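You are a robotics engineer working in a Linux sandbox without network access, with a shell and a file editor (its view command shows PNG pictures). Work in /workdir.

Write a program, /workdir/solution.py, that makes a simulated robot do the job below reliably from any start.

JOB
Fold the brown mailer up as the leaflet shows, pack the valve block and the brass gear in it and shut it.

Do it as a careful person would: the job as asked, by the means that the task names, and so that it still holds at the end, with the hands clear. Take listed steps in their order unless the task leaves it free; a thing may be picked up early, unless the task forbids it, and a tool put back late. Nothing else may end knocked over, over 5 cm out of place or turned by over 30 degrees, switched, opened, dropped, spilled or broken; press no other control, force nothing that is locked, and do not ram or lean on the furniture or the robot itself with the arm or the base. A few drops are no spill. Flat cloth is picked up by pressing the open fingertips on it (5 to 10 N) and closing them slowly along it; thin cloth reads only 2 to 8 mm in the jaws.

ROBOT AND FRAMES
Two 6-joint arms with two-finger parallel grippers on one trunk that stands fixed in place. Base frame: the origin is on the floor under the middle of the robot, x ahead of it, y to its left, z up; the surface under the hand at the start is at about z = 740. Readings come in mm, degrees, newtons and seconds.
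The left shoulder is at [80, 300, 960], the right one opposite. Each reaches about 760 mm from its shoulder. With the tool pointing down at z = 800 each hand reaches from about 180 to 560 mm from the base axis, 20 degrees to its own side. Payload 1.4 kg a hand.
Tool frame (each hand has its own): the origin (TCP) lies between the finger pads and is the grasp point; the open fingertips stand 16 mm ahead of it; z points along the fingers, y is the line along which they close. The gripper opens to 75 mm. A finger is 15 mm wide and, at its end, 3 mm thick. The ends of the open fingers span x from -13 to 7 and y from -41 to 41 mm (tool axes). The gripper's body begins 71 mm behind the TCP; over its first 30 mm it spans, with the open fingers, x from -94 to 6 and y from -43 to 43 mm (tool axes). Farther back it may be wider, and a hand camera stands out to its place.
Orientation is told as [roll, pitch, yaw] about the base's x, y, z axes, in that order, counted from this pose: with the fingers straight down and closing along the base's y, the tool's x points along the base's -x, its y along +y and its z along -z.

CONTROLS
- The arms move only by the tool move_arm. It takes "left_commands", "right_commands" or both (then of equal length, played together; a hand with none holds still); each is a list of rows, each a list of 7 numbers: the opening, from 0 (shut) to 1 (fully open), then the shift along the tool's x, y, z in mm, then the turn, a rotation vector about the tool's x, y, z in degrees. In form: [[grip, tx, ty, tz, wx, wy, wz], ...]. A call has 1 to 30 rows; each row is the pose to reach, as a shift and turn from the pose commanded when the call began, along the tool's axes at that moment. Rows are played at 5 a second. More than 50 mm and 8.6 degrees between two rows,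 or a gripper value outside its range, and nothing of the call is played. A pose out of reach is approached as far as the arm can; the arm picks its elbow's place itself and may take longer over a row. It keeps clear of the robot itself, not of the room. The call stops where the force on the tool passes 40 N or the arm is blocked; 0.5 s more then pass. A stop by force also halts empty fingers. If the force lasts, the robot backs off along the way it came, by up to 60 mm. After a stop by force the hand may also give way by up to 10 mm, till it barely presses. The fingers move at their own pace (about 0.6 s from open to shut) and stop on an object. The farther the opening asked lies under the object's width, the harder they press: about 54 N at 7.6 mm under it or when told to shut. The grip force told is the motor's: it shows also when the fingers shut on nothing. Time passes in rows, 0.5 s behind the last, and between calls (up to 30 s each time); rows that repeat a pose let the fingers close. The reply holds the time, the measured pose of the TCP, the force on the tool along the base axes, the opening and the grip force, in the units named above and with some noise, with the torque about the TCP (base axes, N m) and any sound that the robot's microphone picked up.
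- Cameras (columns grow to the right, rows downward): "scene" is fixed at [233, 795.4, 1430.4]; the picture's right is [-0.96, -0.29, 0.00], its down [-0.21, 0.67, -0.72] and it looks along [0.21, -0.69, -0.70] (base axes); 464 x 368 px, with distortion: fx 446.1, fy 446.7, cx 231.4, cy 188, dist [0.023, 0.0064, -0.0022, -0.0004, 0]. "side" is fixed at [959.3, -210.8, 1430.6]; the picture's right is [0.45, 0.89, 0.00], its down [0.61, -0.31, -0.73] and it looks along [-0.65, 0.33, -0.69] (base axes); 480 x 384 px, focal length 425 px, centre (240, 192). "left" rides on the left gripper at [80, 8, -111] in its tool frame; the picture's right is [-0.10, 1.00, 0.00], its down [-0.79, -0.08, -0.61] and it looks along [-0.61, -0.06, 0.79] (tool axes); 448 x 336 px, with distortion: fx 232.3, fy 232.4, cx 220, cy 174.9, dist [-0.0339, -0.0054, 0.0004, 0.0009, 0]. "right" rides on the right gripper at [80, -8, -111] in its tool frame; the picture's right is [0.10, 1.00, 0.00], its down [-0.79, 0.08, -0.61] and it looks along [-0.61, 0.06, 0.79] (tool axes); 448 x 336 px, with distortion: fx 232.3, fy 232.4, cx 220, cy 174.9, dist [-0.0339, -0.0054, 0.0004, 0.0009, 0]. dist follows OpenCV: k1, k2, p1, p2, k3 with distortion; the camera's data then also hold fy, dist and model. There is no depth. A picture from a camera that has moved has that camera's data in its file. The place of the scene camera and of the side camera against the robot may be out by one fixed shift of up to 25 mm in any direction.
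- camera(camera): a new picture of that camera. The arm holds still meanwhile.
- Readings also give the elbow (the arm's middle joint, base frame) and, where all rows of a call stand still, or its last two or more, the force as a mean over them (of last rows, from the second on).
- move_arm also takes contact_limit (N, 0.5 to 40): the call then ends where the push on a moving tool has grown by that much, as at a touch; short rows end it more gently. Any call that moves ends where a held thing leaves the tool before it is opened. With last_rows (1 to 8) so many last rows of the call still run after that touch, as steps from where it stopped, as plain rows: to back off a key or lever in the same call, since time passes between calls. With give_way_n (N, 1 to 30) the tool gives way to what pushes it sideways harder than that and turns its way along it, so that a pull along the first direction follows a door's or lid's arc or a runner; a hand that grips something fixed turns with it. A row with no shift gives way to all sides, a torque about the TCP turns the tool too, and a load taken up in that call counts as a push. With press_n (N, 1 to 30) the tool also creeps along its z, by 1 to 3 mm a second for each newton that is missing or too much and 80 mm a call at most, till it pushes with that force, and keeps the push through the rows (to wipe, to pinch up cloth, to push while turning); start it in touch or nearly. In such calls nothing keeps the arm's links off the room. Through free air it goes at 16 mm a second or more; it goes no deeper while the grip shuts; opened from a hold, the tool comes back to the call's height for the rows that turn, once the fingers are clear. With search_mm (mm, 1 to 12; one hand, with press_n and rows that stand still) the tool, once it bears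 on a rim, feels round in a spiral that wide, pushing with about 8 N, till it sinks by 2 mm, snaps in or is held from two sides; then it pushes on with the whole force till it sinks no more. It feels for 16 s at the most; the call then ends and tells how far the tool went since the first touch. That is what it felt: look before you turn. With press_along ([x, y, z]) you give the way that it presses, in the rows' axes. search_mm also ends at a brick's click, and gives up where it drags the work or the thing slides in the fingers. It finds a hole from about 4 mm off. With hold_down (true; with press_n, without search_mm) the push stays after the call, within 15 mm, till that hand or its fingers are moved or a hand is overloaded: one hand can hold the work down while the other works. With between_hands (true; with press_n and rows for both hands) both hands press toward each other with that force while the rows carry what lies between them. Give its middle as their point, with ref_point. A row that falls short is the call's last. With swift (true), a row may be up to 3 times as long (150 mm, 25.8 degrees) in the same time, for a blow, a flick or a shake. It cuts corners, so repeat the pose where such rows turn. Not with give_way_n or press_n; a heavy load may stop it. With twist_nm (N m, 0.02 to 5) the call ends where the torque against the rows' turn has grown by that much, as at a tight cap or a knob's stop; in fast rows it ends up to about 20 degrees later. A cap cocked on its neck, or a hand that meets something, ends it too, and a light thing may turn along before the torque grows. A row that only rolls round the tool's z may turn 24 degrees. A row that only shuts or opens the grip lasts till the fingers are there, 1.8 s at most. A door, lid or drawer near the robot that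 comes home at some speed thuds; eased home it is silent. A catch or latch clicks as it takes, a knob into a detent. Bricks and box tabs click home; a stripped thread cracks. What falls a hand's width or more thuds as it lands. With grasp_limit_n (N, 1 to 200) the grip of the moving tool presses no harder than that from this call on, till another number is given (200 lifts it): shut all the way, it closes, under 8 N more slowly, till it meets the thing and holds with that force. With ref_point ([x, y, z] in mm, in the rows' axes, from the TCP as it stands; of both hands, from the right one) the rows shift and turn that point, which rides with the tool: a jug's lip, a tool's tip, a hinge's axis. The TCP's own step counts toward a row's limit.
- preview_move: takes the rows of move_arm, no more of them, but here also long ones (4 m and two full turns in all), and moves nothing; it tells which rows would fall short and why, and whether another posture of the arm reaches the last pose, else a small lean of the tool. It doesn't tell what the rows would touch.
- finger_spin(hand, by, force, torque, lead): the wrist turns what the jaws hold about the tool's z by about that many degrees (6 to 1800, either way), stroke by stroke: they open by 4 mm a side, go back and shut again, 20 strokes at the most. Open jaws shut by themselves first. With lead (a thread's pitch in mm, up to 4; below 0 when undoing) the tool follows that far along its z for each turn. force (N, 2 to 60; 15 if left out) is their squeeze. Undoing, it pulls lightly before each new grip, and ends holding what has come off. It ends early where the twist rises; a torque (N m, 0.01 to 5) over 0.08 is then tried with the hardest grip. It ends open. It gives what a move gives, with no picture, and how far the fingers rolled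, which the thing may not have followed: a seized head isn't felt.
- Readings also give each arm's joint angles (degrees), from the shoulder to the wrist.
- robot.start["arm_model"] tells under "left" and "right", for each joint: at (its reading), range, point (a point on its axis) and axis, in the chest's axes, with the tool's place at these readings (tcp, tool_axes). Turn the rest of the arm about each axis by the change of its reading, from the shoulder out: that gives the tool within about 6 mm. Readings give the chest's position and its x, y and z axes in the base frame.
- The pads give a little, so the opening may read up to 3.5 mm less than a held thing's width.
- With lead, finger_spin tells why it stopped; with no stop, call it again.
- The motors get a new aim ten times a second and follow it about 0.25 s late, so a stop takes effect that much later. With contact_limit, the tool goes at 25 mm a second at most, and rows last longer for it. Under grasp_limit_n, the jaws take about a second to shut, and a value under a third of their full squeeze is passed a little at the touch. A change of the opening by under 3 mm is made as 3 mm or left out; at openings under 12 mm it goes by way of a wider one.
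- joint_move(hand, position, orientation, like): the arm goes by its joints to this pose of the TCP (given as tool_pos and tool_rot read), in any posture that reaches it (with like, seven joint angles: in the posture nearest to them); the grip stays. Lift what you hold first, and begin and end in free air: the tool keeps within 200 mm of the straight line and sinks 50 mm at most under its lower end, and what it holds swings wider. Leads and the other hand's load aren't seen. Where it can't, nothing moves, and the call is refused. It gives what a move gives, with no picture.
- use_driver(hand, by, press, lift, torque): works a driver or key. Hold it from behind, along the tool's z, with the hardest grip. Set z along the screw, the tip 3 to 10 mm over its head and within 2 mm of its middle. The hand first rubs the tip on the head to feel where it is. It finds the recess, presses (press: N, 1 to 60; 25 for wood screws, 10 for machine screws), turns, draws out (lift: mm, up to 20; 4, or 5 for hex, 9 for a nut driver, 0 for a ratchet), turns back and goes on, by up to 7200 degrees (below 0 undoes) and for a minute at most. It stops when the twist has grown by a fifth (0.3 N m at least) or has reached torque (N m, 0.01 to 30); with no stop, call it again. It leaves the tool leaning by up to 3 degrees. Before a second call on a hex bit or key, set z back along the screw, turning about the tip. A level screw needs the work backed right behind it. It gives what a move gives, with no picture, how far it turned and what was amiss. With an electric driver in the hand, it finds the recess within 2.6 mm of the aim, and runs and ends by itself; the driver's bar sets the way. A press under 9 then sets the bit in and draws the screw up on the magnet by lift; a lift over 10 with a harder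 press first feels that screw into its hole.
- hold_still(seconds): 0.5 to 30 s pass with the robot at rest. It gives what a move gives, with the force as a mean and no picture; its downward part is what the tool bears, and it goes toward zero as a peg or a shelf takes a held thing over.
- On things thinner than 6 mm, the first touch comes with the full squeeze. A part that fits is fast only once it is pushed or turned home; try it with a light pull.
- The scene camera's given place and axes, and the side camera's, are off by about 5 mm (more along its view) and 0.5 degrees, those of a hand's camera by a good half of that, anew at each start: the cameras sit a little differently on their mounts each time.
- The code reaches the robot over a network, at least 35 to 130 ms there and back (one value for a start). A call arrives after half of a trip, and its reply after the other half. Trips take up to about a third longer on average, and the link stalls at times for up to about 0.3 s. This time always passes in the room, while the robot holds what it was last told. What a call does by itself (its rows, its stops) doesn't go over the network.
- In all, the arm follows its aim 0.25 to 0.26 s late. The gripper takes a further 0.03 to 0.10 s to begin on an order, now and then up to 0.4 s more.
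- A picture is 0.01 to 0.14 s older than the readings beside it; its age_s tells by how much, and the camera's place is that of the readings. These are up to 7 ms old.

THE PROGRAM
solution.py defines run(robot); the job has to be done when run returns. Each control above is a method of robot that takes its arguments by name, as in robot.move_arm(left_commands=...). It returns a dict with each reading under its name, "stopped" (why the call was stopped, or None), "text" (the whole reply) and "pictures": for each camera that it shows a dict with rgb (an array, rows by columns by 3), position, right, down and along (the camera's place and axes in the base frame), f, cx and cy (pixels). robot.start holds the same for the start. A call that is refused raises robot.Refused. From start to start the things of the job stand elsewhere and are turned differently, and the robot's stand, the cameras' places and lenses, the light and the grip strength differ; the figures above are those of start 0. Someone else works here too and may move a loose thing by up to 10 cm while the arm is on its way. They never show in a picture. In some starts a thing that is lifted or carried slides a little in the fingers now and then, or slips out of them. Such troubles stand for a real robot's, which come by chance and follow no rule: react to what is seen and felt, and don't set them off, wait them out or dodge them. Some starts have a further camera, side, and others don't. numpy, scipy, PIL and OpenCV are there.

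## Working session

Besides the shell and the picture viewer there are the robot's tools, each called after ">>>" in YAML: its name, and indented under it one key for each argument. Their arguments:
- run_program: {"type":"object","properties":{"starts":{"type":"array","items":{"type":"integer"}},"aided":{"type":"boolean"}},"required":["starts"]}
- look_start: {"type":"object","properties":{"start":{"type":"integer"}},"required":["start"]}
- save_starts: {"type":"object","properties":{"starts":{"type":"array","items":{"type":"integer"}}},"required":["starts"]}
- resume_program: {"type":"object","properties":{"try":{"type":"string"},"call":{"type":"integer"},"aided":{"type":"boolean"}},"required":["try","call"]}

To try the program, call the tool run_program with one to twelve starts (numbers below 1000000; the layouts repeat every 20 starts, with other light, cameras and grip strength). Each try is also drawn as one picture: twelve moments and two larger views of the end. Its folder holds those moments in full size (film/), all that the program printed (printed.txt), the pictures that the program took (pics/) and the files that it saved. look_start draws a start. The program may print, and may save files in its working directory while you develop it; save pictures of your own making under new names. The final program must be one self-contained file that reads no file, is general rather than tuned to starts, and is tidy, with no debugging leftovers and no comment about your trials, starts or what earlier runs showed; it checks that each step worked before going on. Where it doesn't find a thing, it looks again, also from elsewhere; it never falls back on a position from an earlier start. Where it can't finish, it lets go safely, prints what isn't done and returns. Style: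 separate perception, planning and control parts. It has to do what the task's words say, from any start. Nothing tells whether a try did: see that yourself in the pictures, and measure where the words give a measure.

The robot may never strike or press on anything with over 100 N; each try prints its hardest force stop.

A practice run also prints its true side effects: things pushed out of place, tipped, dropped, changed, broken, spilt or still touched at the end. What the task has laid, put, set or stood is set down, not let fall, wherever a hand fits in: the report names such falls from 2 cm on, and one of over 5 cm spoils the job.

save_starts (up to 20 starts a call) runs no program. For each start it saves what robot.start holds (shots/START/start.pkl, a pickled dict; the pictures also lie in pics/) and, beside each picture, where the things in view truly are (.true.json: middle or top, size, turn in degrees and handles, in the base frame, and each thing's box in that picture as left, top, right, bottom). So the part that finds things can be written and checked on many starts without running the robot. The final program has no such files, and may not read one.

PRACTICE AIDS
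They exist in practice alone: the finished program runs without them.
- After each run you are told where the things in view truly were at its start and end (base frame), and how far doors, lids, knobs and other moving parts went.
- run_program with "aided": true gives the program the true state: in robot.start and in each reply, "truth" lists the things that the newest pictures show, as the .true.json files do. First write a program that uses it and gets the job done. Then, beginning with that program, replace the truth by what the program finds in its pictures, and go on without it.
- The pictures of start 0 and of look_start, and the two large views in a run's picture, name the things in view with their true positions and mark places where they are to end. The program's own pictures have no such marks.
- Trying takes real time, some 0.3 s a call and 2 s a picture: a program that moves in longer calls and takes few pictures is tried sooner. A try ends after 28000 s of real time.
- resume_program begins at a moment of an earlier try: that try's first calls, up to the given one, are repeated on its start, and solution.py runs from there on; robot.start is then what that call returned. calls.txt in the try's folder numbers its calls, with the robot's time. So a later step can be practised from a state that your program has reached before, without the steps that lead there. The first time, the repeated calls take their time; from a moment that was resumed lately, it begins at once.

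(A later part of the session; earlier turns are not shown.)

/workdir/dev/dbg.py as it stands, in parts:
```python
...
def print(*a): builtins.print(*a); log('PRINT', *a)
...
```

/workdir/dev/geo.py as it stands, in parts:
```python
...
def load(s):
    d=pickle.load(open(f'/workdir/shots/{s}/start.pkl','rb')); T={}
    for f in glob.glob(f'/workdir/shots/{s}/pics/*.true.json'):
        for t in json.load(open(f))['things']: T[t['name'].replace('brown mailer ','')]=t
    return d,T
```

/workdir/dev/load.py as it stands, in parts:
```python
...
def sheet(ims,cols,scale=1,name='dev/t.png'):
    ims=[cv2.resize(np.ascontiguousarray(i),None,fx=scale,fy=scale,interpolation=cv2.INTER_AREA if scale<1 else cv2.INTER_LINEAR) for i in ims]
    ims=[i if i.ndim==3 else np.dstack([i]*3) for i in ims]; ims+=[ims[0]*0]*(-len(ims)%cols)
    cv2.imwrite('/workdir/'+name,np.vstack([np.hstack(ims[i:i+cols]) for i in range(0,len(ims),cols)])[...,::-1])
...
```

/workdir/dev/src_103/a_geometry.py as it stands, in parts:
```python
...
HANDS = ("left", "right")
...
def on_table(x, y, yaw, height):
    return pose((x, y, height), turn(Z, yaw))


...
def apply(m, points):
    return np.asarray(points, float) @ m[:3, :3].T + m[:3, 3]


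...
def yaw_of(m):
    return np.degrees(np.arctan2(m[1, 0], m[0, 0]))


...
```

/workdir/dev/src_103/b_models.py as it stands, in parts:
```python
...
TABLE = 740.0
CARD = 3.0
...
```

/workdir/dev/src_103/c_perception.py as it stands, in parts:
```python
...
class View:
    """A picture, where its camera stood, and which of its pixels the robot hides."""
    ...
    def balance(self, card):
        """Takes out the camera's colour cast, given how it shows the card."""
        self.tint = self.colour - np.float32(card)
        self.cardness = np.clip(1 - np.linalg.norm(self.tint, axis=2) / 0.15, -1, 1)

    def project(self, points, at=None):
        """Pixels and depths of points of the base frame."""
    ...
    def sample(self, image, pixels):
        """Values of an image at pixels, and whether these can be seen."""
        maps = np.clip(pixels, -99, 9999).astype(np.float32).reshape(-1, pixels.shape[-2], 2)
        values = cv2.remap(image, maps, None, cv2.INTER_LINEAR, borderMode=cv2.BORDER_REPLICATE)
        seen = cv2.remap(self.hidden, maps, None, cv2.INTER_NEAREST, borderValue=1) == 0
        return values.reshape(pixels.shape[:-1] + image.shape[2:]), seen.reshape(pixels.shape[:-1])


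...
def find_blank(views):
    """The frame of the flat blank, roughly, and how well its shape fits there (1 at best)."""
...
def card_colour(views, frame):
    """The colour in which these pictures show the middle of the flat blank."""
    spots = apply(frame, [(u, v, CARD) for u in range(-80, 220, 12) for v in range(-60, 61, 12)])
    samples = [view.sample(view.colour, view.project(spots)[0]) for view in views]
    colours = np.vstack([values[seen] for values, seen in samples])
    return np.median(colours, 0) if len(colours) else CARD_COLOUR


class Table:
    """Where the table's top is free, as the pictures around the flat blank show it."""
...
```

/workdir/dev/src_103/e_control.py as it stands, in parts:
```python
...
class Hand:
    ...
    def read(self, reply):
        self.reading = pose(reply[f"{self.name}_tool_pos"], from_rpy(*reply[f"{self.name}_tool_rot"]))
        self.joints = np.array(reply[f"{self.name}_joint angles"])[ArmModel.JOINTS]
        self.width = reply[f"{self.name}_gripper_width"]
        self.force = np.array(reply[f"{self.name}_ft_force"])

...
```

```bash
cd /workdir && cat dev/build.sh dev/xU.py dev/x45.py; cat dev/load.py; cat dev/dbg.py; cat dev/lg.sh; df -h . | tail -1
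```

```text
#!/bin/bash
# dev/build.sh [experiment file] [state pickle]: builds solution.py
cd /workdir
cat src/[a-z]_*.py > solution.py
if [ -n "$1" ]; then
  cat dev/dbg.py >> solution.py
  if [ -n "$2" ]; then echo "STATE='$(base64 -w0 $2)'" >> solution.py; fi
  cat $1 >> solution.py
fi
python3 -c "import solution"
TRUTH = False
LAST = 3
exec(open('/workdir/dev/chk.py').read())
def entries(run): return pickle.load(open(f'/workdir/runs/{run}/views.pkl','rb'))
def view_of(e):
    v=View({**e['picture'],'rgb':cv2.imdecode(e['picture']['rgb'],1)},e['hand'],e['joints']); v.pose=e['pose']; v.hidden=cv2.imdecode(e['hidden'],0); return v
def sheet(ims,cols,scale=1,name='dev/t.png'):
    ims=[cv2.resize(np.ascontiguousarray(i),None,fx=scale,fy=scale,interpolation=cv2.INTER_AREA if scale<1 else cv2.INTER_LINEAR) for i in ims]
    ims=[i if i.ndim==3 else np.dstack([i]*3) for i in ims]; ims+=[ims[0]*0]*(-len(ims)%cols)
    cv2.imwrite('/workdir/'+name,np.vstack([np.hstack(ims[i:i+cols]) for i in range(0,len(ims),cols)])[...,::-1])
RUNS=[f'078_start{k}' for k in (0,3,7,9,11,12,13,16,18,19)]

class _U(pickle.Unpickler):
    def find_class(s, m, n): return globals()[n] if m == 'sol' else super().find_class(m, n)
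def state(run,k): return _U(open(f'/workdir/runs/{run}/s{k}.pkl','rb')).load()
def cases(run): return pickle.load(open(f'/workdir/runs/{run}/cases.pkl','rb'))
def cview(e):
    v=view_of(e); v.balance(e['colour']); return v
def table_of(d):
    t=Table.__new__(Table); vars(t).update(d); return t


# ---------------------------------------------------------------- development helpers
import pickle, base64, time, traceback, builtins, io, sys, types
np.set_printoptions(precision=1, suppress=True, linewidth=200)
ArmModel.DRAG = np.array([0.6, 1.6, 1.3, 0.22, 0.22, 0.08])
def push(self, point):
    """The force with which a point of the tool pushes; the joints with least friction count most."""
    tool, points, axes = self.model.chain(self.joints)
    borne = np.cross(axes, (tool[:3, 3] - points) / 1000) @ self.force + axes @ self.torque
    levers = np.cross(axes, (apply(tool, point) - points) / 1000)
    return -np.linalg.lstsq(levers / ArmModel.DRAG[:, None], borne / ArmModel.DRAG, rcond=None)[0]

_read = Hand.read
def _read_more(self, reply):
    _read(self, reply); self.squeeze, self.torque = reply[f"{self.name}_gripper_force"], np.array(reply[f"{self.name}_ft_torque"])
Hand.read = _read_more
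def wait(self, seconds=0.5):
    self._take_in(self.robot.hold_still(seconds=seconds))

Hand.push, Body.wait, Hand.adrift, Body.clicked, Mailer.tipped = push, wait, False, False, False
AB = {'front wall': 'front', 'back wall': 'back', 'lid': 'lid', 'tuck flap': 'tuck'}
for _h in HANDS:
    AB.update({f'{_h} front ear': f'{_h} front ear', f'{_h} back ear': f'{_h} back ear', f'{_h} outer wall': f'{_h} outer',
               f'{_h} wall top': f'{_h} rim', f'{_h} inner wall': f'{_h} inner', f'{_h} lid wing': f'{_h} wing'})
def short(n): return ''.join(x[0] for x in n.split()) if ' ' in n else n[0].upper()
TEXT, CASES, ITEMLOG = [], [], []
TRUTH, FIRST, LAST, STATES = False, 0, 99, {}
def log(*a): TEXT.append(' '.join(map(str, a)))
def print(*a): builtins.print(*a); log('PRINT', *a)
def site(k=1):
    st = [f'{f.name}:{f.lineno}' for f in traceback.extract_stack() if f.name not in ('move', 'travel', '<module>', 'call', 'diff', '_play', '_traced', 'follow', 'run', 'site', 'post', 'carry', '<listcomp>', '<genexpr>', '<lambda>')]
    return '>'.join(st[-k:])
class Spy:
    seen = None; body = None
    def diff(s, name, r):
        f = s.fine(); now = dict(x=f[0, 3], y=f[1, 3], yaw=yaw_of(f), tilt=s.T['brown mailer']['tilt'], **{short(k): v for k, v in s.angles().items()})
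        for k in ('valve block', 'brass gear', 'leaflet'):
            if k in s.T: now.update({short(k) + a: v for a, v in zip('xyz', s.T[k].get('centre', ()))})
        if s.seen is None: s.seen = now
        ch = {k: v for k, v in now.items() if abs(v - s.seen.get(k, 0)) > (1.5 if k in ('x', 'y', 'yaw') else 2.5)}
        F = [np.linalg.norm(r[f'{h}_ft_force']) for h in HANDS]
        if ch or max(F) > 15:
            log(f'  ~{s.n} {site()} F={F[0]:.0f},{F[1]:.0f} w={r["left_gripper_width"]:.0f},{r["right_gripper_width"]:.0f}', ' '.join(f'{k}={v:.0f}' for k, v in ch.items())); s.seen = {**s.seen, **ch}
    def __init__(s, robot, n=0):
        s.r = robot; s.start = robot.start; s.Refused = robot.Refused; s.n = n; s.T = {}; s.fresh = set(); s.last = dict(robot.start); s.take(robot.start)
    def take(s, r):
        s.last.update(r)
        for t in r.get('truth', []): s.T[t['name'].replace('brown mailer ', '')] = t
        if 'truth' in r: s.fresh = {AB.get(t['name'].replace('brown mailer ', '')) for t in r['truth']}
    def __getattr__(s, name):
        def call(**kw):
            r = getattr(s.r, name)(**kw); s.n += 1; s.take(r)
            extra = {k: v for k, v in r.items() if not k.startswith(('left_', 'right_', 'chest', 'truth', 'pict', 'text', 'time', 'stopped', 'taken', 'stops so far', 'left joints', 'right joints'))}
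            if extra or r.get('stopped'): log(f'  #{s.n} EXTRA {site(2)}', str(extra)[:200], r.get('stopped'))
            if 'brown mailer' in s.T and 'left_ft_force' in r: s.diff(name, r)
            return r
        return call
    def frame(s):
        m = s.T['brown mailer']; return on_table(*m['centre'][:2], m['yaw'] + 90, TABLE)
    def fine(s):
        A, B = [(0, 0)], [s.T['brown mailer']['centre'][:2]]
        for k, p in (('front wall', (-56.5, 0)), ('back wall', (56.5, 0)), ('left outer wall', (0, 98.2)), ('right outer wall', (0, -98.2))):
            if k in s.T and np.linalg.norm(apply(s.frame(), (*p, 0))[:2] - s.T[k]['pivot'][:2]) < 4: A.append(p); B.append(s.T[k]['pivot'][:2])
        if len(A) < 3: return s.frame()
        a, b = np.array(A) @ (1, 1j), np.array(B) @ (1, 1j); r = ((b - b.mean()) * (a - a.mean()).conj()).sum(); r /= abs(r); c = b.mean() - r * a.mean()
        return on_table(c.real, c.imag, np.degrees(np.angle(r)), TABLE)
    def boxed(s): return s.angles().get('right inner', 0) > 80 and s.angles().get('right outer', 0) > 85
    def angles(s): return {v: s.T[k]['now'] for k, v in AB.items() if k in s.T}
    def state(s):
        m = s.T.get('brown mailer')
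        if not m: return ''
        f = s.fine()
        return f"{f[0,3]:.1f} {f[1,3]:.1f} y{yaw_of(f):.1f} t{m['tilt']} " + ' '.join(f"{short(k)}={v:.0f}{'' if k in s.fresh else '?'}" for k, v in s.angles().items() if abs(v) >= 1.5 and not (s.boxed() and k not in ('lid', 'tuck') and 87 < v < 92.5))
def sh(job, h, tag=''):
    body, frame = job.body, job.mailer.frame; H = body[h]; tip = H.aim.point; I = inverse(frame); r = lambda v: ' '.join(f'{x:.1f}' for x in v)
    log(f"#{body.robot.n} {tag} {h[0]} tip={r(apply(I @ H.pose, tip))} err={r(apply(I @ H.pose, tip) - apply(I @ H.aim.pose, tip))} P={r(H.push(tip) @ frame[:3, :3])} |F|={np.linalg.norm(H.force):.0f} w={H.width:.0f}/{H.squeeze:.0f} | {body.robot.state()}")
def _module():
    m = types.ModuleType('sol'); m.__dict__.update(globals()); sys.modules['sol'] = m
    for v in list(globals().values()):
        if isinstance(v, (type, types.FunctionType)) and v.__module__ == __name__: v.__module__ = 'sol'
def save(name, job):
    _module(); spy, views = job.body.robot, job.views; job.body.robot, job.views = None, []
    pickle.dump(dict(job=job, n=spy.n, T=spy.T, time=spy.last['time']), open(f'{name}.pkl', 'wb')); job.body.robot, job.views = spy, views
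def restore(robot):
    class U(pickle.Unpickler):
        def find_class(s, m, n): return globals()[n] if m == 'sol' else super().find_class(m, n)
    d = U(io.BytesIO(base64.b64decode(STATE))).load(); spy = Spy(robot, d['n']); spy.T = {**d['T'], **spy.T}; job = d['job']; job.body.robot = spy
    for H in job.body.hands.values(): H.read(robot.start)
    known = [v for v in globals().values() if isinstance(v, Hold)]
    job.holds = {h: (next((k for k in known if np.allclose(k.way.pose, by.way.pose)), by) if isinstance(by, Hold) else by, w) for h, (by, w) in job.holds.items()}
    return job
_png = lambda a: cv2.imencode('.png', a)[1]
_init = View.__init__
def _view_init(view, picture, *a):
    _init(view, picture, *a); view.picture = {k: v for k, v in picture.items() if k != 'rgb'}
View.__init__ = _view_init
def packed(job, view):
    return dict(hand=view.hand, joints=view.joints, pose=view.pose, hidden=_png(view.hidden), picture={**view.picture, 'rgb': _png(view.rgb)}, colour=job.body[view.hand].card_colour)
def truth(job):
    spy = job.body.robot; spy.camera(camera='scene'); job.body.wait()
    return Mailer(spy.fine(), spy.angles())
_recognise = Job.recognise
_fit, FITS = Tracker.fit, []
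def _kept_fit(tracker, *a): FITS.append(a); return _fit(tracker, *a)
Tracker.fit = _kept_fit
def _logged(job, widely):
    t = time.process_time(); seen, agreement = _recognise(job, widely); t = time.process_time() - t
    guesses, loose, spread = FITS[0]; FITS.clear()
    true, spy = truth(job), job.body.robot
    off = ' '.join(f'{short(k)}:{seen.angles[k]:.0f}/{true.angles[k]:.0f}' for k in CREASES if abs(seen.angles[k] - true.angles[k]) > 4)
    log(f'#{spy.n} t={spy.last["time"]:.0f} SEE{len(CASES)}', spy.state(), '| err', motion_vector(inverse(true.frame) @ seen.frame)[[0, 1, 5]], off, f"a={agreement:.2f} {t:.0f}s", "TIPPED" * seen.tipped)
    CASES.append(dict(n=spy.n, step=job.step, views=[packed(job, v) for v in job.views], guesses=[(g.frame, g.angles) for g in guesses], loose=loose, spread=spread,
                      frame=true.frame, angles=true.angles, tilt=spy.T['brown mailer']['tilt'], items={k: spy.T.get(k) for k in ('valve block', 'brass gear')}, table=vars(job.body.table)))
    return (true, 1.0) if TRUTH else (seen, agreement)
Job.recognise = _logged
_sight = Job.best_sight
def _logged_sight(job, item, views):
    frame, fit = _sight(job, item, views); spy = job.body.robot; t = spy.T.get(item.name)
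    log(f'#{spy.n} SIGHT {site(2).split('>')[0]} {item.name} views={len(views)} fit={fit:.2f}', None if frame is None else np.r_[frame[:2, 3], yaw_of(frame)], t and (t['centre'], t['yaw']))
    if len(views) == 1: ITEMLOG.append(dict(n=spy.n, item=item.name, view=packed(job, views[0]), true=t, table=vars(job.body.table)))
    return frame, fit
Job.best_sight = _logged_sight
_peek = Job.look_into_box
def _logged_peek(job, hand):
    view = _peek(job, hand); spy = job.body.robot; job.body.wait(); log(f'#{spy.n} PEEK', hand, *[f'{i.name} {share_in_box(view, i, job.mailer.frame):.2f} {apply(inverse(spy.fine()), spy.T[i.name]["centre"])}' for i in ITEMS])
    ITEMLOG.append(dict(n=spy.n, item='box', view=packed(job, view), true={k: spy.T.get(k) for k in ('valve block', 'brass gear')}, frame=spy.fine(), angles=spy.angles(), table=vars(job.body.table)))
    return view
Job.look_into_box = _logged_peek
TRACE, JOB = [], []
_play0 = Body._play
def _traced(body, rows, **o):
    aims = rows[-1]
    try: _play0(body, rows, **o)
    finally:
        frame = JOB[0].mailer.frame if JOB and JOB[0].mailer else np.eye(4); I = inverse(frame); r = lambda v: ','.join(f'{x:.0f}' for x in v); q = lambda v: ','.join(f'{x:.1f}' for x in v)
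        TRACE.append(f'{body.robot.n} {site()} ' + ' | '.join(f"{h[0]} at={r(apply(I @ w.pose, w.point))} err={q(apply(I @ body[h].pose, w.point) - apply(I @ w.pose, w.point))} ff={r(w.force @ frame[:3, :3])} P={r(body[h].push(w.point) @ frame[:3, :3])} F={np.linalg.norm(body[h].force):.0f} w={body[h].width:.0f}" for h, w in aims.items()))
        if TEXT and TEXT[-1].startswith(f'  ~{body.robot.n} '): TRACE[-1] += ' >> ' + ' '.join(TEXT[-1].split()[4:])
Body._play = _traced
def go(job, first, last):
    JOB[:] = [job]
    spy = job.body.robot
    for k, (name, step) in list(enumerate(job.steps()))[first:last + 1]:
        job.step = k
        if k: save(f's{k}', job)
        log(f'=== {k} {name} call {spy.n} t={spy.last["time"]:.0f}'); step(); job.free_hands()
        if k == 0:
            true = truth(job); log('survey err', motion_vector(inverse(true.frame) @ job.mailer.frame)[[0, 1, 5]], job.body.table.near, job.body.table.far, job.body.table.sides)
    save(f's{k + 1}', job); log(f'=== {k + 1} END call {spy.n} t={spy.last["time"]:.0f}')
def main(robot):
    job = restore(robot) if FIRST else Job(Body(Spy(robot)))
    try:
        if FIRST: job.step = FIRST; job.views = job.look_from([h for h in HANDS if h not in job.holds], LOOKOUTS) if FIRST in (1, 10, 11) else []
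        go(job, FIRST, LAST); job.free_hands()
    except (Unfinished, Trouble) as t:
        print('STOPPED', job.step, t); job.back_off()
    truth(job); print(job.body.robot.state())
def run(robot):
    try: main(robot)
    except Exception: print(traceback.format_exc()[-700:])
    finally:
        pickle.dump(CASES, open('cases.pkl', 'wb')); pickle.dump(ITEMLOG, open('items.pkl', 'wb')); open('trace.txt', 'w').write('\n'.join(TRACE) + '\n'); open('log.txt', 'w').write('\n'.join(TEXT) + '\n')
#!/bin/bash
# dev/lg.sh RUN_startN [from-step] [to-step]: concise log
sed -n "/=== ${2:-0} /,/=== ${3:-99} /p" /workdir/runs/$1/log.txt | grep -v "^  ~\|SIGHT\|{'stops so far[^}]*} None" | sed "s/ [lr][fb]e[=:][-0-9?/]*//g; s/(the readings.*//; s/ out of reach, approached as far as the arm can//; s/'stops so far[^}]*//; s/ a=/ /; s/the force on the tool passed its limit//" | cut -c1-${W:-150}
/dev/vda        252G  3.1G   79G   4% /
```

```bash
cd /workdir && ls runs | tail -15; ls runs/103_start42 runs/103_start42/pics | head -40; cat runs/103_start42/pics/003_left.json 2>/dev/null | head -40; cat dev/chk.py; ls shots/0 shots/0/pics
```

```text
101_start33
101_start34
101_start36
101_start39
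102_start36
103_start40
103_start42
103_start43
103_start44
103_start45
103_start49
103_start50
103_start52
103_start55
103_start57
runs/103_start42:
calls.txt
film
film.png
pics
printed.txt
solution.py

runs/103_start42/pics:
000_left.json
000_left.png
000_right.json
000_right.png
000_scene.json
000_scene.png
000_side.json
000_side.png
003_left.json
003_left.png
004_right.json
004_right.png
007_left.json
007_left.png
008_right.json
008_right.png
010_left.json
010_left.png
012_right.json
012_right.png
016_left.json
016_left.png
018_left.json
018_left.png
021_left.json
021_left.png
023_left.json
023_left.png
026_left.json
026_left.png
028_left.json
{"position": [304.3, 269.3, 1059.0], "right": [0.5239, 0.8516, 0.0138], "down": [0.5964, -0.3784, 0.7079], "along": [0.6081, -0.3627, -0.7062], "f": 232.3, "cx": 220.0, "cy": 174.9, "fy": 232.4, "dist": [-0.0339, -0.0054, 0.0004, 0.0009, 0], "model": "radial", "age_s": 0.121}import sys,glob,pickle
sys.path.insert(0,'/workdir/dev')
for f in sorted(glob.glob('/workdir/src/[a-z]_*.py')): exec(open(f).read())
from scipy.spatial import ConvexHull
np.set_printoptions(precision=1,suppress=True,linewidth=220)
_st=pickle.load(open('/workdir/shots/17/start.pkl','rb'))
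ARMS={h:ArmModel(_st['arm_model'][h],np.array([0,0,960.])) for h in HANDS}
GRID={}
for n,o in OUTLINES.items():
    g=np.stack(np.meshgrid(np.arange(-120,290,2.5),np.arange(-232,233,2.5),[1.5]),-1).reshape(-1,3)
    GRID[n]=np.vstack([g[panel_at(g)==list(OUTLINES).index(n)],o,EDGE_POINT[EDGE_PANEL==list(OUTLINES).index(n)]])
def parts(w):
    return hand_parts(w)+[_cuboid((70,98),(-20,20),(-134,-106)),_cuboid((-20,80),(-12,12),(-128,-112))]
_H={}
def hulls(w):
    w=round(w)
    if w not in _H: _H[w]=[ConvexHull(p).equations for p in parts(w)]
    return _H[w]
def short(n): return ''.join(x[0] for x in n.split()) if ' ' in n else n
def clear(T,w,M,lim=6):
    out={}
    for n,P in M.panel_poses().items():
        q=apply(inverse(T)@P,GRID[n]); q=q[np.linalg.norm(q-[0,0,-70],axis=1)<175]
        if len(q):
            D=np.array([(q@e[:,:3].T+e[:,3]).max(1).min() for e in hulls(w)])-1.5
            if D.min()<lim: out[short(n)]=f"{D.min():.0f}@{'abcdABCDpyWKS'[D.argmin()]}"
    return out
def report(hand,way,M,tag='',q=None):
    T,w=way[:2]; a=ARMS[hand]; q,e=a.solve(T,q); P=np.vstack([apply(T,p) for p in parts(w)])
    far=apply(inverse(T),P)[:,2]<-20
    m=np.minimum(q-a.range[:,0],a.range[:,1]-q)
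    pts=a.chain(q)[1]; low=P[P[:,2]<870]
    print(f"{tag:>8} miss={e:.0f} q={q.round().astype(int)} marg={m.min():.0f}(j{m.argmin()}) low={P[far,2].min()-740:.0f} xmin={low[:,0].min(initial=999):.0f} xmax={P[:,0].max():.0f}",' '.join(f'{k}:{v}' for k,v in clear(T,w,M).items()))
    return q
def apart(a,b):
    """least gap between two hands (ways in the base frame)"""
    from scipy.spatial import Delaunay
    best=(999,)
    for x,y in ((a,b),(b,a)):
        for i,p in enumerate(parts(x.opening)):
            t=np.linspace(0,1,7)[:,None,None,None]; pts=(p[:,None]*t+p[None]*(1-t)).reshape(-1,3)
            q=apply(inverse(y.pose)@x.pose,pts)
            for j,e in enumerate(hulls(y.opening)):
                best=min(best,((q@e[:,:3].T+e[:,3]).max(1).min().round(),'abcdABCDpyWKS'[i],'abcdABCDpyWKS'[j]))
    return best
shots/0:
pics
start.pkl

shots/0/pics:
000_left.json
000_left.png
000_left.true.json
000_right.json
000_right.png
000_right.true.json
000_scene.json
000_scene.png
000_scene.true.json
000_side.json
000_side.png
000_side.true.json
```

```bash
cd /workdir && sed -n 1,260p src/e_control.py
```

```text
# ======================================================================
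# Control
# ======================================================================

BRISK = dict(step=35, spin=6.5)


class Trouble(Exception):
    """A step did not go as planned."""


class Slip(Trouble):
    """The fingers lost touch with what was between them."""


def row_named(text, last):
    """The row of a call that a reply's text speaks of."""
    row = re.search(r"rows? (\d+)", text)
    return min(int(row[1]), last) if row else last


class Hand:
    """One arm: what it last read and what it was last told."""

    def __init__(self, name, start):
        self.name = name
        self.model = ArmModel(start["arm_model"][name], np.array(start["chest position"]))
        self.calibration, self.card_colour = Calibration(self.model), CARD_COLOUR
        self.read(start)
        self.halt(min(self.width, OPENING))

    def read(self, reply):
        self.reading = pose(reply[f"{self.name}_tool_pos"], from_rpy(*reply[f"{self.name}_tool_rot"]))
        self.joints = np.array(reply[f"{self.name}_joint angles"])[ArmModel.JOINTS]
        self.width = reply[f"{self.name}_gripper_width"]
        self.force = np.array(reply[f"{self.name}_ft_force"])

    @property
    def pose(self):
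        """Where the tool truly is."""
        return self.calibration.correction(self.joints) @ self.reading

    @property
    def lag(self):
        """From where the pushing point of the tool is to where it should be."""
        return apply(self.aim.pose, self.aim.point) - apply(self.pose, self.aim.point)

    def halt(self, opening):
        """The command now stands where the tool is."""
        self.command, self.aim, self.adrift = self.reading, Way(self.pose, opening), False
        self.aimed_joints, self.heading = self.joints + self.calibration.offsets(self.joints), np.zeros(6)

    def command_for(self, way):
        """The pose to command next: it makes up for calibration, friction and the force wanted, as far as a row can."""
        goal = inverse(self.calibration.base) @ way.pose
        joints = self.model.solve(goal, self.aimed_joints)[0]
        self.heading = np.clip(self.heading + (joints - self.aimed_joints) / 0.4, -1, 1)
        lead = (self.model.FRICTION * self.heading - self.calibration.offsets(joints)
                + self.model.deflection(joints, apply(goal, way.point), way.force))
        self.aim, self.aimed_joints = way, joints
        wanted = self.model.chain(joints + lead)[0] @ inverse(self.model.chain(joints)[0]) @ goal
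        change = motion_vector(inverse(self.command) @ wanted)
        return between(self.command, wanted, 1 / max(1, np.linalg.norm(change[:3]) / 49, np.linalg.norm(change[3:]) / 8.3))


class Body:
    """Moves the hands through true poses and takes pictures."""

    def __init__(self, robot):
        self.robot = robot
        self.hands = {name: Hand(name, robot.start) for name in HANDS}
        self.clicked, self.table = False, None

    def __getitem__(self, name):
        return self.hands[name]

    def _take_in(self, reply):
        for hand in self.hands.values():
            hand.read(reply)
        self.clicked |= "click" in str(reply.get("heard"))

    def _rows(self, paths, step, spin):
        """Paths of equal length, cut in step into way points of one row each."""
        rows = [{name: self[name].aim for name in paths}]
        for ways in zip(*paths.values()):
            last, count = rows[-1], 1
            for name, way in zip(paths, ways):
                change = motion_vector(inverse(last[name].pose) @ way.pose)
                count = max(count, np.linalg.norm(change[:3]) / step, np.linalg.norm(change[3:]) / spin,
                            np.linalg.norm(way.force - last[name].force) / 4)
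            count = int(np.ceil(count))
            rows += [{name: last[name].toward(way, k / count) for name, way in zip(paths, ways)}
                     for k in range(1, count + 1)]
        return rows[1:]

    def _play(self, rows, **options):
        """One call of the robot."""
        commands = {name: [self[name].command] for name in rows[0]}
        for name, told in commands.items():
            hand, options[f"{name}_commands"] = self[name], []
            for row in rows:
                hand.command = hand.command_for(row[name])
                told.append(hand.command)
                grip = float(np.clip(row[name].opening / OPENING, 0, 1))
                options[f"{name}_commands"].append([grip] + motion_vector(inverse(told[0]) @ hand.command).tolist())
        try:
            reply = self.robot.move_arm(**options)
        except self.robot.Refused as refusal:
            self._ended_at(commands, 0)
            raise Trouble(f"a move was refused ({refusal})") from None
        self._take_in(reply)
        if reply["stopped"]:
            for name in commands:
                self[name].halt(self[name].aim.opening)
                self[name].adrift = True
            raise (Slip if "left the tool" in reply["stopped"] else Trouble)(reply["stopped"])
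        for key, text in reply.items():
            if "out of reach" in key:
                self._ended_at(commands, row_named(text, len(rows)))
                raise Trouble(f"{key}: {text}")

    def _ended_at(self, commands, row):
        """The robot keeps the command of that row, or one near it."""
        for name, told in commands.items():
            self[name].halt(self[name].aim.opening)
            self[name].command, self[name].adrift = told[row], row > 0

    def anchor(self, name):
        """In free air: makes the robot's command the one that is reckoned with here."""
        hand = self[name]
        try:
            self._take_in(self.robot.joint_move(hand=name, position=hand.command[:3, 3].tolist(),
                                                orientation=to_rpy(hand.command[:3, :3]).tolist()))
        except self.robot.Refused:
            hand.command = hand.command @ inverse(hand.aim.pose) @ hand.pose
        hand.adrift = False

    def follow(self, paths, step=10.0, spin=5.0, carrying=False, **options):
        """Plays a path for each hand named; step and spin limit the mm and degrees of a row."""
        rows = self._rows(paths, step, spin)
        for name in paths:
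            if max(intrusion(row[name], self.table) for row in rows) > max(intrusion(self[name].aim, self.table), 0) + 1:
                raise Trouble("there is no room for the hand")
        while rows:
            played = 30
            try:
                self._play(rows[:played], **options)
            except Slip as slip:
                if carrying:
                    raise
                played = row_named(str(slip), min(len(rows), played) - 1)
                rows[played:] = self._rows({name: [row[name] for row in rows[played:]] for name in paths}, step, spin)
            rows = rows[played:]

    def move(self, name, *path, **options):
        self.follow({name: path}, **options)

    def look(self, name):
        """A picture from one hand's camera."""
        own = self[name]
        view = View(self.robot.camera(camera=name)["pictures"][name], name, own.joints)
        view.pose = own.calibration.camera(view.joints, view.reported)
        view.balance(own.card_colour)
        for hand in self.hands.values():
            parts = [apply(hand.pose, part) for part in hand_parts(hand.width)]
            view.hide(parts[:-1] if hand is own else parts + hand.model.links(hand.joints), 6)
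        return view


class Worker:
    """The motions of the job. They are planned in the frame of self.mailer, which is what was last seen."""

    def __init__(self, body):
        self.body, self.mailer = body, None
        self.holds = {}  # hand -> (what it holds by, the way point that it keeps)

    # ---- moving and holding

    @property
    def idle(self):
        return [hand for hand in HANDS if hand not in self.holds]

    def move(self, hand, *path, **options):
        """Plays a path planned in the mailer's frame; a hand that holds the mailer pushes against it."""
        paths = {hand: placed(hand, self.mailer.frame, path)}
        if OTHER[hand] in self.holds:
            hold = self.holds[OTHER[hand]][1]
            pushes = [way.force * (1, 1, 0) for way in paths[hand]]
            paths[OTHER[hand]] = [hold.pushing(hold.force - min(0.85 * np.linalg.norm(push), 8) * unit(push)) for push in pushes]
        self.body.follow(paths, **options)

    def travel(self, hand, *path):
        self.move(hand, *path, **BRISK)

    def here(self, hand):
        """The way point that a hand aims at, in the mailer's frame."""
        return unplaced(hand, self.mailer.frame, self.body[hand].aim).pushing((0, 0, 0))

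    def post(self, hands, *ways):
        self.body.follow({hand: placed(hand, STATION, ways) for hand in hands}, **BRISK)

    def rest(self, *hands):
        away = [hand for hand in hands if not np.allclose(self.body[hand].aim.pose, placed(hand, STATION, [REST])[0].pose)]
        if away:
            self.post(away, REST)
        for hand in hands:
            if self.body[hand].adrift:
                self.body.anchor(hand)

    def keep(self, hand, by):
        self.holds[hand] = by, self.body[hand].aim

    def holding(self, hand, by):
        return hand in self.holds and self.holds[hand][0] is by

    def hold(self, hand, hold):
        """One hand presses on the card; the other is left free, at rest."""
        if not self.holding(hand, hold):
            self.free_hands()
            self.travel(hand, hold.entry, withdrawn(hold.way, 90), withdrawn(hold.way, 12))
            self.move(hand, hold.way, hold.way.pushing(-hold.force * Z))
            self.keep(hand, hold)

    def let_go(self, hand):
        by, way = self.holds.pop(hand)[0], self.here(hand)
        if isinstance(by, Hold):
            self.move(hand, way, way.shifted(8 * Z))
            self.travel(hand, withdrawn(way.shifted(8 * Z), 90))
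        else:
            self.move(hand, way, way, *[way._replace(opening=36)] * 3)
            self.travel(hand, self.here(hand).shifted((-10, 0, 35)), self.here(hand).shifted((-30, 0, 80)))

    def free_hands(self):
        for hand in list(self.holds):
            self.let_go(hand)
        self.rest(*HANDS)

    def insist(self, hand, way):
        """Pushes harder for as long as the fingers stay short of a way point."""
        for gain in (1.4, 1.8, 2.3):
            if self.body[hand].lag @ unit(self.body[hand].aim.force) > 1:
                self.move(hand, *[way.pushing(gain * way.force)] * 2)

    def edge_away(self, hand, *shifts):
        """Makes the first of these shifts that the arm can make."""
        for shift in shifts:
            try:
                return self.body.move(hand, *[self.body[hand].aim.shifted(shift)] * 2, step=20)
            except Trouble:
                continue

    def back_off(self):
        """After a trouble: both hands stop pushing, then each opens, draws back along its fingers and rises."""
        with suppress(Trouble):
            self.body.follow({hand: slack([self.body[hand].aim] * 3) for hand in HANDS})
        for hand in sorted(HANDS, key=lambda name: name in self.holds):
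            self.holds.pop(hand, None)
            arm, aside = self.body[hand], SIDE[hand] * Y
            if arm.pose[2, 3] < TABLE + 195 or abs(arm.pose[1, 3]) < 150:
                arm.aim = Way(arm.aim.pose, min(max(arm.width + 12, 30), OPENING) if arm.width > 1.5 else 0.0)
```

```bash
cd /workdir && cat > dev/cast.py <<'E'
exec(open('/workdir/dev/load.py').read())
import json,os,time
np.set_printoptions(precision=2,suppress=True,linewidth=220)
def pics(run,n=20):
    fs=[f for f in sorted(glob.glob(f'/workdir/runs/{run}/pics/*.png'),key=lambda f:int(os.path.basename(f).split('_')[0])) if not os.path.basename(f).startswith('000')][:n]
    out=[]
    for f in fs:
        j=json.load(open(f[:-4]+'.json')); j['rgb']=cv2.imread(f)[...,::-1].copy(); h=f[:-4].split('_')[-1]
        v=View(j,h,None); out.append(v)
    return out
E
cat > dev/t1.py <<'E'
exec(open('/workdir/dev/cast.py').read())
for s in (40,42,43,44,45,49,50,52,55,57):
    V=pics(f'103_start{s}'); t=time.time(); f,fit=find_blank(V); t=time.time()-t
    o=f'{s} {f[:2,3]} {yaw_of(f):.0f} fit={fit:.2f} {t:.1f}s'
    for h in HANDS:
        W=[v for v in V if v.hand==h]; c=card_colour(W,f)
        for v in W: v.balance(c)
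        T=Table(W,f)
        sp=apply(f,[(u,v,CARD) for u in range(-80,220,12) for v in range(-60,61,12)])
        L=np.concatenate([a[b] for a,b in (v.sample(v.light,v.project(sp)[0]) for v in W)])
        o+=f' | {h[0]} card={c} table={T.tint} L={np.exp(np.median(L)):.0f}'
    print(o, f'{find_blank(V)[1]:.2f}')
E
python3 dev/t1.py
```

```text
40 [344. 102.] 21 fit=0.62 0.5s | l card=[0.15 0.26] table=[-0.21 -0.2 ] L=165 | r card=[0.1  0.22] table=[-0.17 -0.2 ] L=144 0.69
42 [324.  14.] -18 fit=0.22 0.4s | l card=[0.11 0.22] table=[-0.18 -0.21] L=134 | r card=[0.31 0.34] table=[-0.19 -0.21] L=143 0.73
43 [268. 138.] -3 fit=0.40 0.4s | l card=[0.13 0.34] table=[-0.2  -0.19] L=155 | r card=[0.07 0.25] table=[-0.2 -0.2] L=128 0.62
44 [252. 130.] 6 fit=0.65 0.5s | l card=[0.1  0.28] table=[-0.22 -0.21] L=151 | r card=[0.13 0.3 ] table=[-0.17 -0.21] L=97 0.73
45 [368. 122.] -6 fit=0.50 0.4s | l card=[0.14 0.24] table=[-0.17 -0.18] L=165 | r card=[0.18 0.28] table=[-0.21 -0.2 ] L=147 0.62
49 [ 304. -118.] 27 fit=0.71 0.4s | l card=[0.11 0.22] table=[-0.15 -0.19] L=161 | r card=[0.12 0.25] table=[-0.21 -0.2 ] L=144 0.71
50 [376. -34.] -6 fit=0.71 0.5s | l card=[0.14 0.26] table=[-0.21 -0.2 ] L=137 | r card=[0.12 0.23] table=[-0.21 -0.2 ] L=166 0.75
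52 [412.  70.] 6 fit=0.66 0.4s | l card=[0.13 0.23] table=[-0.2 -0.2] L=160 | r card=[0.14 0.24] table=[-0.2  -0.21] L=147 0.69
55 [368. 170.] -27 fit=0.54 0.4s | l card=[0.14 0.3 ] table=[-0.22 -0.21] L=162 | r card=[0.12 0.3 ] table=[-0.2  -0.21] L=147 0.73
57 [376.   6.] -9 fit=0.68 0.4s | l card=[0.15 0.26] table=[-0.2 -0.2] L=172 | r card=[0.14 0.26] table=[-0.21 -0.2 ] L=165 0.77
```

>>> save_starts:
  starts: [1000,1001,1002,1003,1004,1005,1006,1007,1008,1009,1010,1011,1012,1013,1014,1015,1016,1017,1018,1019]

```text
shots/1000: start.pkl, pics/000_scene.true.json, pics/000_right.true.json, pics/000_left.true.json, pics/000_side.true.json
shots/1001: start.pkl, pics/000_scene.true.json, pics/000_right.true.json, pics/000_left.true.json, pics/000_side.true.json
shots/1002: start.pkl, pics/000_scene.true.json, pics/000_right.true.json, pics/000_left.true.json, pics/000_side.true.json
shots/1003: start.pkl, pics/000_scene.true.json, pics/000_right.true.json, pics/000_left.true.json, pics/000_side.true.json
shots/1004: start.pkl, pics/000_scene.true.json, pics/000_right.true.json, pics/000_left.true.json, pics/000_side.true.json
shots/1005: start.pkl, pics/000_scene.true.json, pics/000_right.true.json, pics/000_left.true.json, pics/000_side.true.json
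shots/1006: start.pkl, pics/000_scene.true.json, pics/000_right.true.json, pics/000_left.true.json, pics/000_side.true.json
shots/1007: start.pkl, pics/000_scene.true.json, pics/000_right.true.json, pics/000_left.true.json, pics/000_side.true.json
shots/1008: start.pkl, pics/000_scene.true.json, pics/000_right.true.json, pics/000_left.true.json, pics/000_side.true.json
shots/1009: start.pkl, pics/000_scene.true.json, pics/000_right.true.json, pics/000_left.true.json, pics/000_side.true.json
shots/1010: start.pkl, pics/000_scene.true.json, pics/000_right.true.json, pics/000_left.true.json, pics/000_side.true.json
shots/1011: start.pkl, pics/000_scene.true.json, pics/000_right.true.json, pics/000_left.true.json, pics/000_side.true.json
shots/1012: start.pkl, pics/000_scene.true.json, pics/000_right.true.json, pics/000_left.true.json, pics/000_side.true.json
shots/1013: start.pkl, pics/000_scene.true.json, pics/000_right.true.json, pics/000_left.true.json, pics/000_side.true.json
shots/1014: start.pkl, pics/000_scene.true.json, pics/000_right.true.json, pics/000_left.true.json, pics/000_side.true.json
shots/1015: start.pkl, pics/000_scene.true.json, pics/000_right.true.json, pics/000_left.true.json, pics/000_side.true.json
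shots/1016: start.pkl, pics/000_scene.true.json, pics/000_right.true.json, pics/000_left.true.json, pics/000_side.true.json
shots/1017: start.pkl, pics/000_scene.true.json, pics/000_right.true.json, pics/000_left.true.json, pics/000_side.true.json
shots/1018: start.pkl, pics/000_scene.true.json, pics/000_right.true.json, pics/000_left.true.json, pics/000_side.true.json
shots/1019: start.pkl, pics/000_scene.true.json, pics/000_right.true.json, pics/000_left.true.json, pics/000_side.true.json
```

```bash
cd /workdir && cat > dev/t2.py <<'E'
exec(open('/workdir/dev/cast.py').read())
ims=[]
for s in map(int,sys.argv[1:]):
    st=pickle.load(open(f'shots/{s}/start.pkl','rb')); o=str(s)
    T=json.load(open(f'shots/{s}/pics/000_scene.true.json')); T=T if isinstance(T,list) else T['things']
    m=[t for t in T if t['name']=='brown mailer'][0]; f=on_table(*m['centre'][:2],m['yaw']+90,TABLE)
    for h in HANDS:
        v=View(st['pictures'][h],h,None)
        sp=apply(f,[(u,w,CARD) for u in range(-80,220,12) for w in range(-60,61,12)])
        a,b=v.sample(v.rgb.astype(np.float32),v.project(sp)[0])
        c=card_colour([v],f)
        o+=f' | {h[0]} n={b.sum():3d} {c} rgb={np.median(a[b],0).round() if b.any() else 0}'
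        ims.append(v.rgb)
    print(o)
sheet(ims,8,0.45,'pics/casts.png')
E
python3 dev/t2.py $(seq 1000 1019)
```

```text
1000 | l n=275 [0.12 0.31] rgb=[126. 109.  77.] | r n=275 [0.15 0.27] rgb=[105.  88.  65.]
1001 | l n=112 [0.14 0.26] rgb=[156. 135. 103.] | r n=181 [0.12 0.24] rgb=[181. 160. 125.]
1002 | l n=275 [0.09 0.2 ] rgb=[200. 181. 148.] | r n=275 [0.06 0.16] rgb=[199. 186. 158.]
1003 | l n=206 [0.15 0.29] rgb=[110.  93.  69.] | r n=271 [0.15 0.3 ] rgb=[119.  99.  73.]
1004 | l n=225 [0.13 0.27] rgb=[174. 151. 114.] | r n=  0 [0.12 0.25] rgb=0
1005 | l n=122 [0.16 0.3 ] rgb=[213. 180. 131.] | r n= 45 [0.16 0.3 ] rgb=[197. 167. 122.]
1006 | l n= 61 [0.13 0.22] rgb=[194. 170. 134.] | r n= 31 [0.15 0.25] rgb=[212. 182. 141.]
1007 | l n=275 [0.09 0.22] rgb=[111.  98.  76.] | r n= 66 [0.06 0.19] rgb=[173. 163. 134.]
1008 | l n=256 [0.14 0.32] rgb=[153. 132.  93.] | r n=  0 [0.12 0.25] rgb=0
1009 | l n=275 [0.12 0.23] rgb=[140. 124.  97.] | r n=260 [0.18 0.27] rgb=[119.  97.  73.]
1010 | l n=275 [0.09 0.21] rgb=[158. 144. 113.] | r n=232 [0.08 0.18] rgb=[191. 177. 147.]
1011 | l n=113 [0.12 0.28] rgb=[197. 174. 130.] | r n=274 [0.12 0.29] rgb=[196. 174. 128.]
1012 | l n=251 [0.11 0.24] rgb=[171. 153. 119.] | r n=  7 [0.1  0.22] rgb=[197. 177. 141.]
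1013 | l n=254 [0.15 0.27] rgb=[235. 201. 151.] | r n=  0 [0.12 0.25] rgb=0
1014 | l n=275 [0.12 0.29] rgb=[113.  99.  72.] | r n= 14 [0.1  0.27] rgb=[184. 166. 126.]
1015 | l n=275 [0.14 0.27] rgb=[244. 212. 161.] | r n= 84 [0.15 0.24] rgb=[232. 198. 153.]
1016 | l n=263 [0.21 0.31] rgb=[140. 111.  80.] | r n=237 [0.15 0.29] rgb=[92. 78. 56.]
1017 | l n=275 [0.11 0.18] rgb=[169. 151. 125.] | r n= 28 [0.13 0.26] rgb=[160. 140. 106.]
1018 | l n=260 [0.1  0.19] rgb=[250. 224. 183.] | r n=275 [0.08 0.17] rgb=[191. 175. 147.]
1019 | l n=275 [0.13 0.29] rgb=[204. 177. 131.] | r n= 67 [0.12 0.27] rgb=[197. 175. 132.]
```

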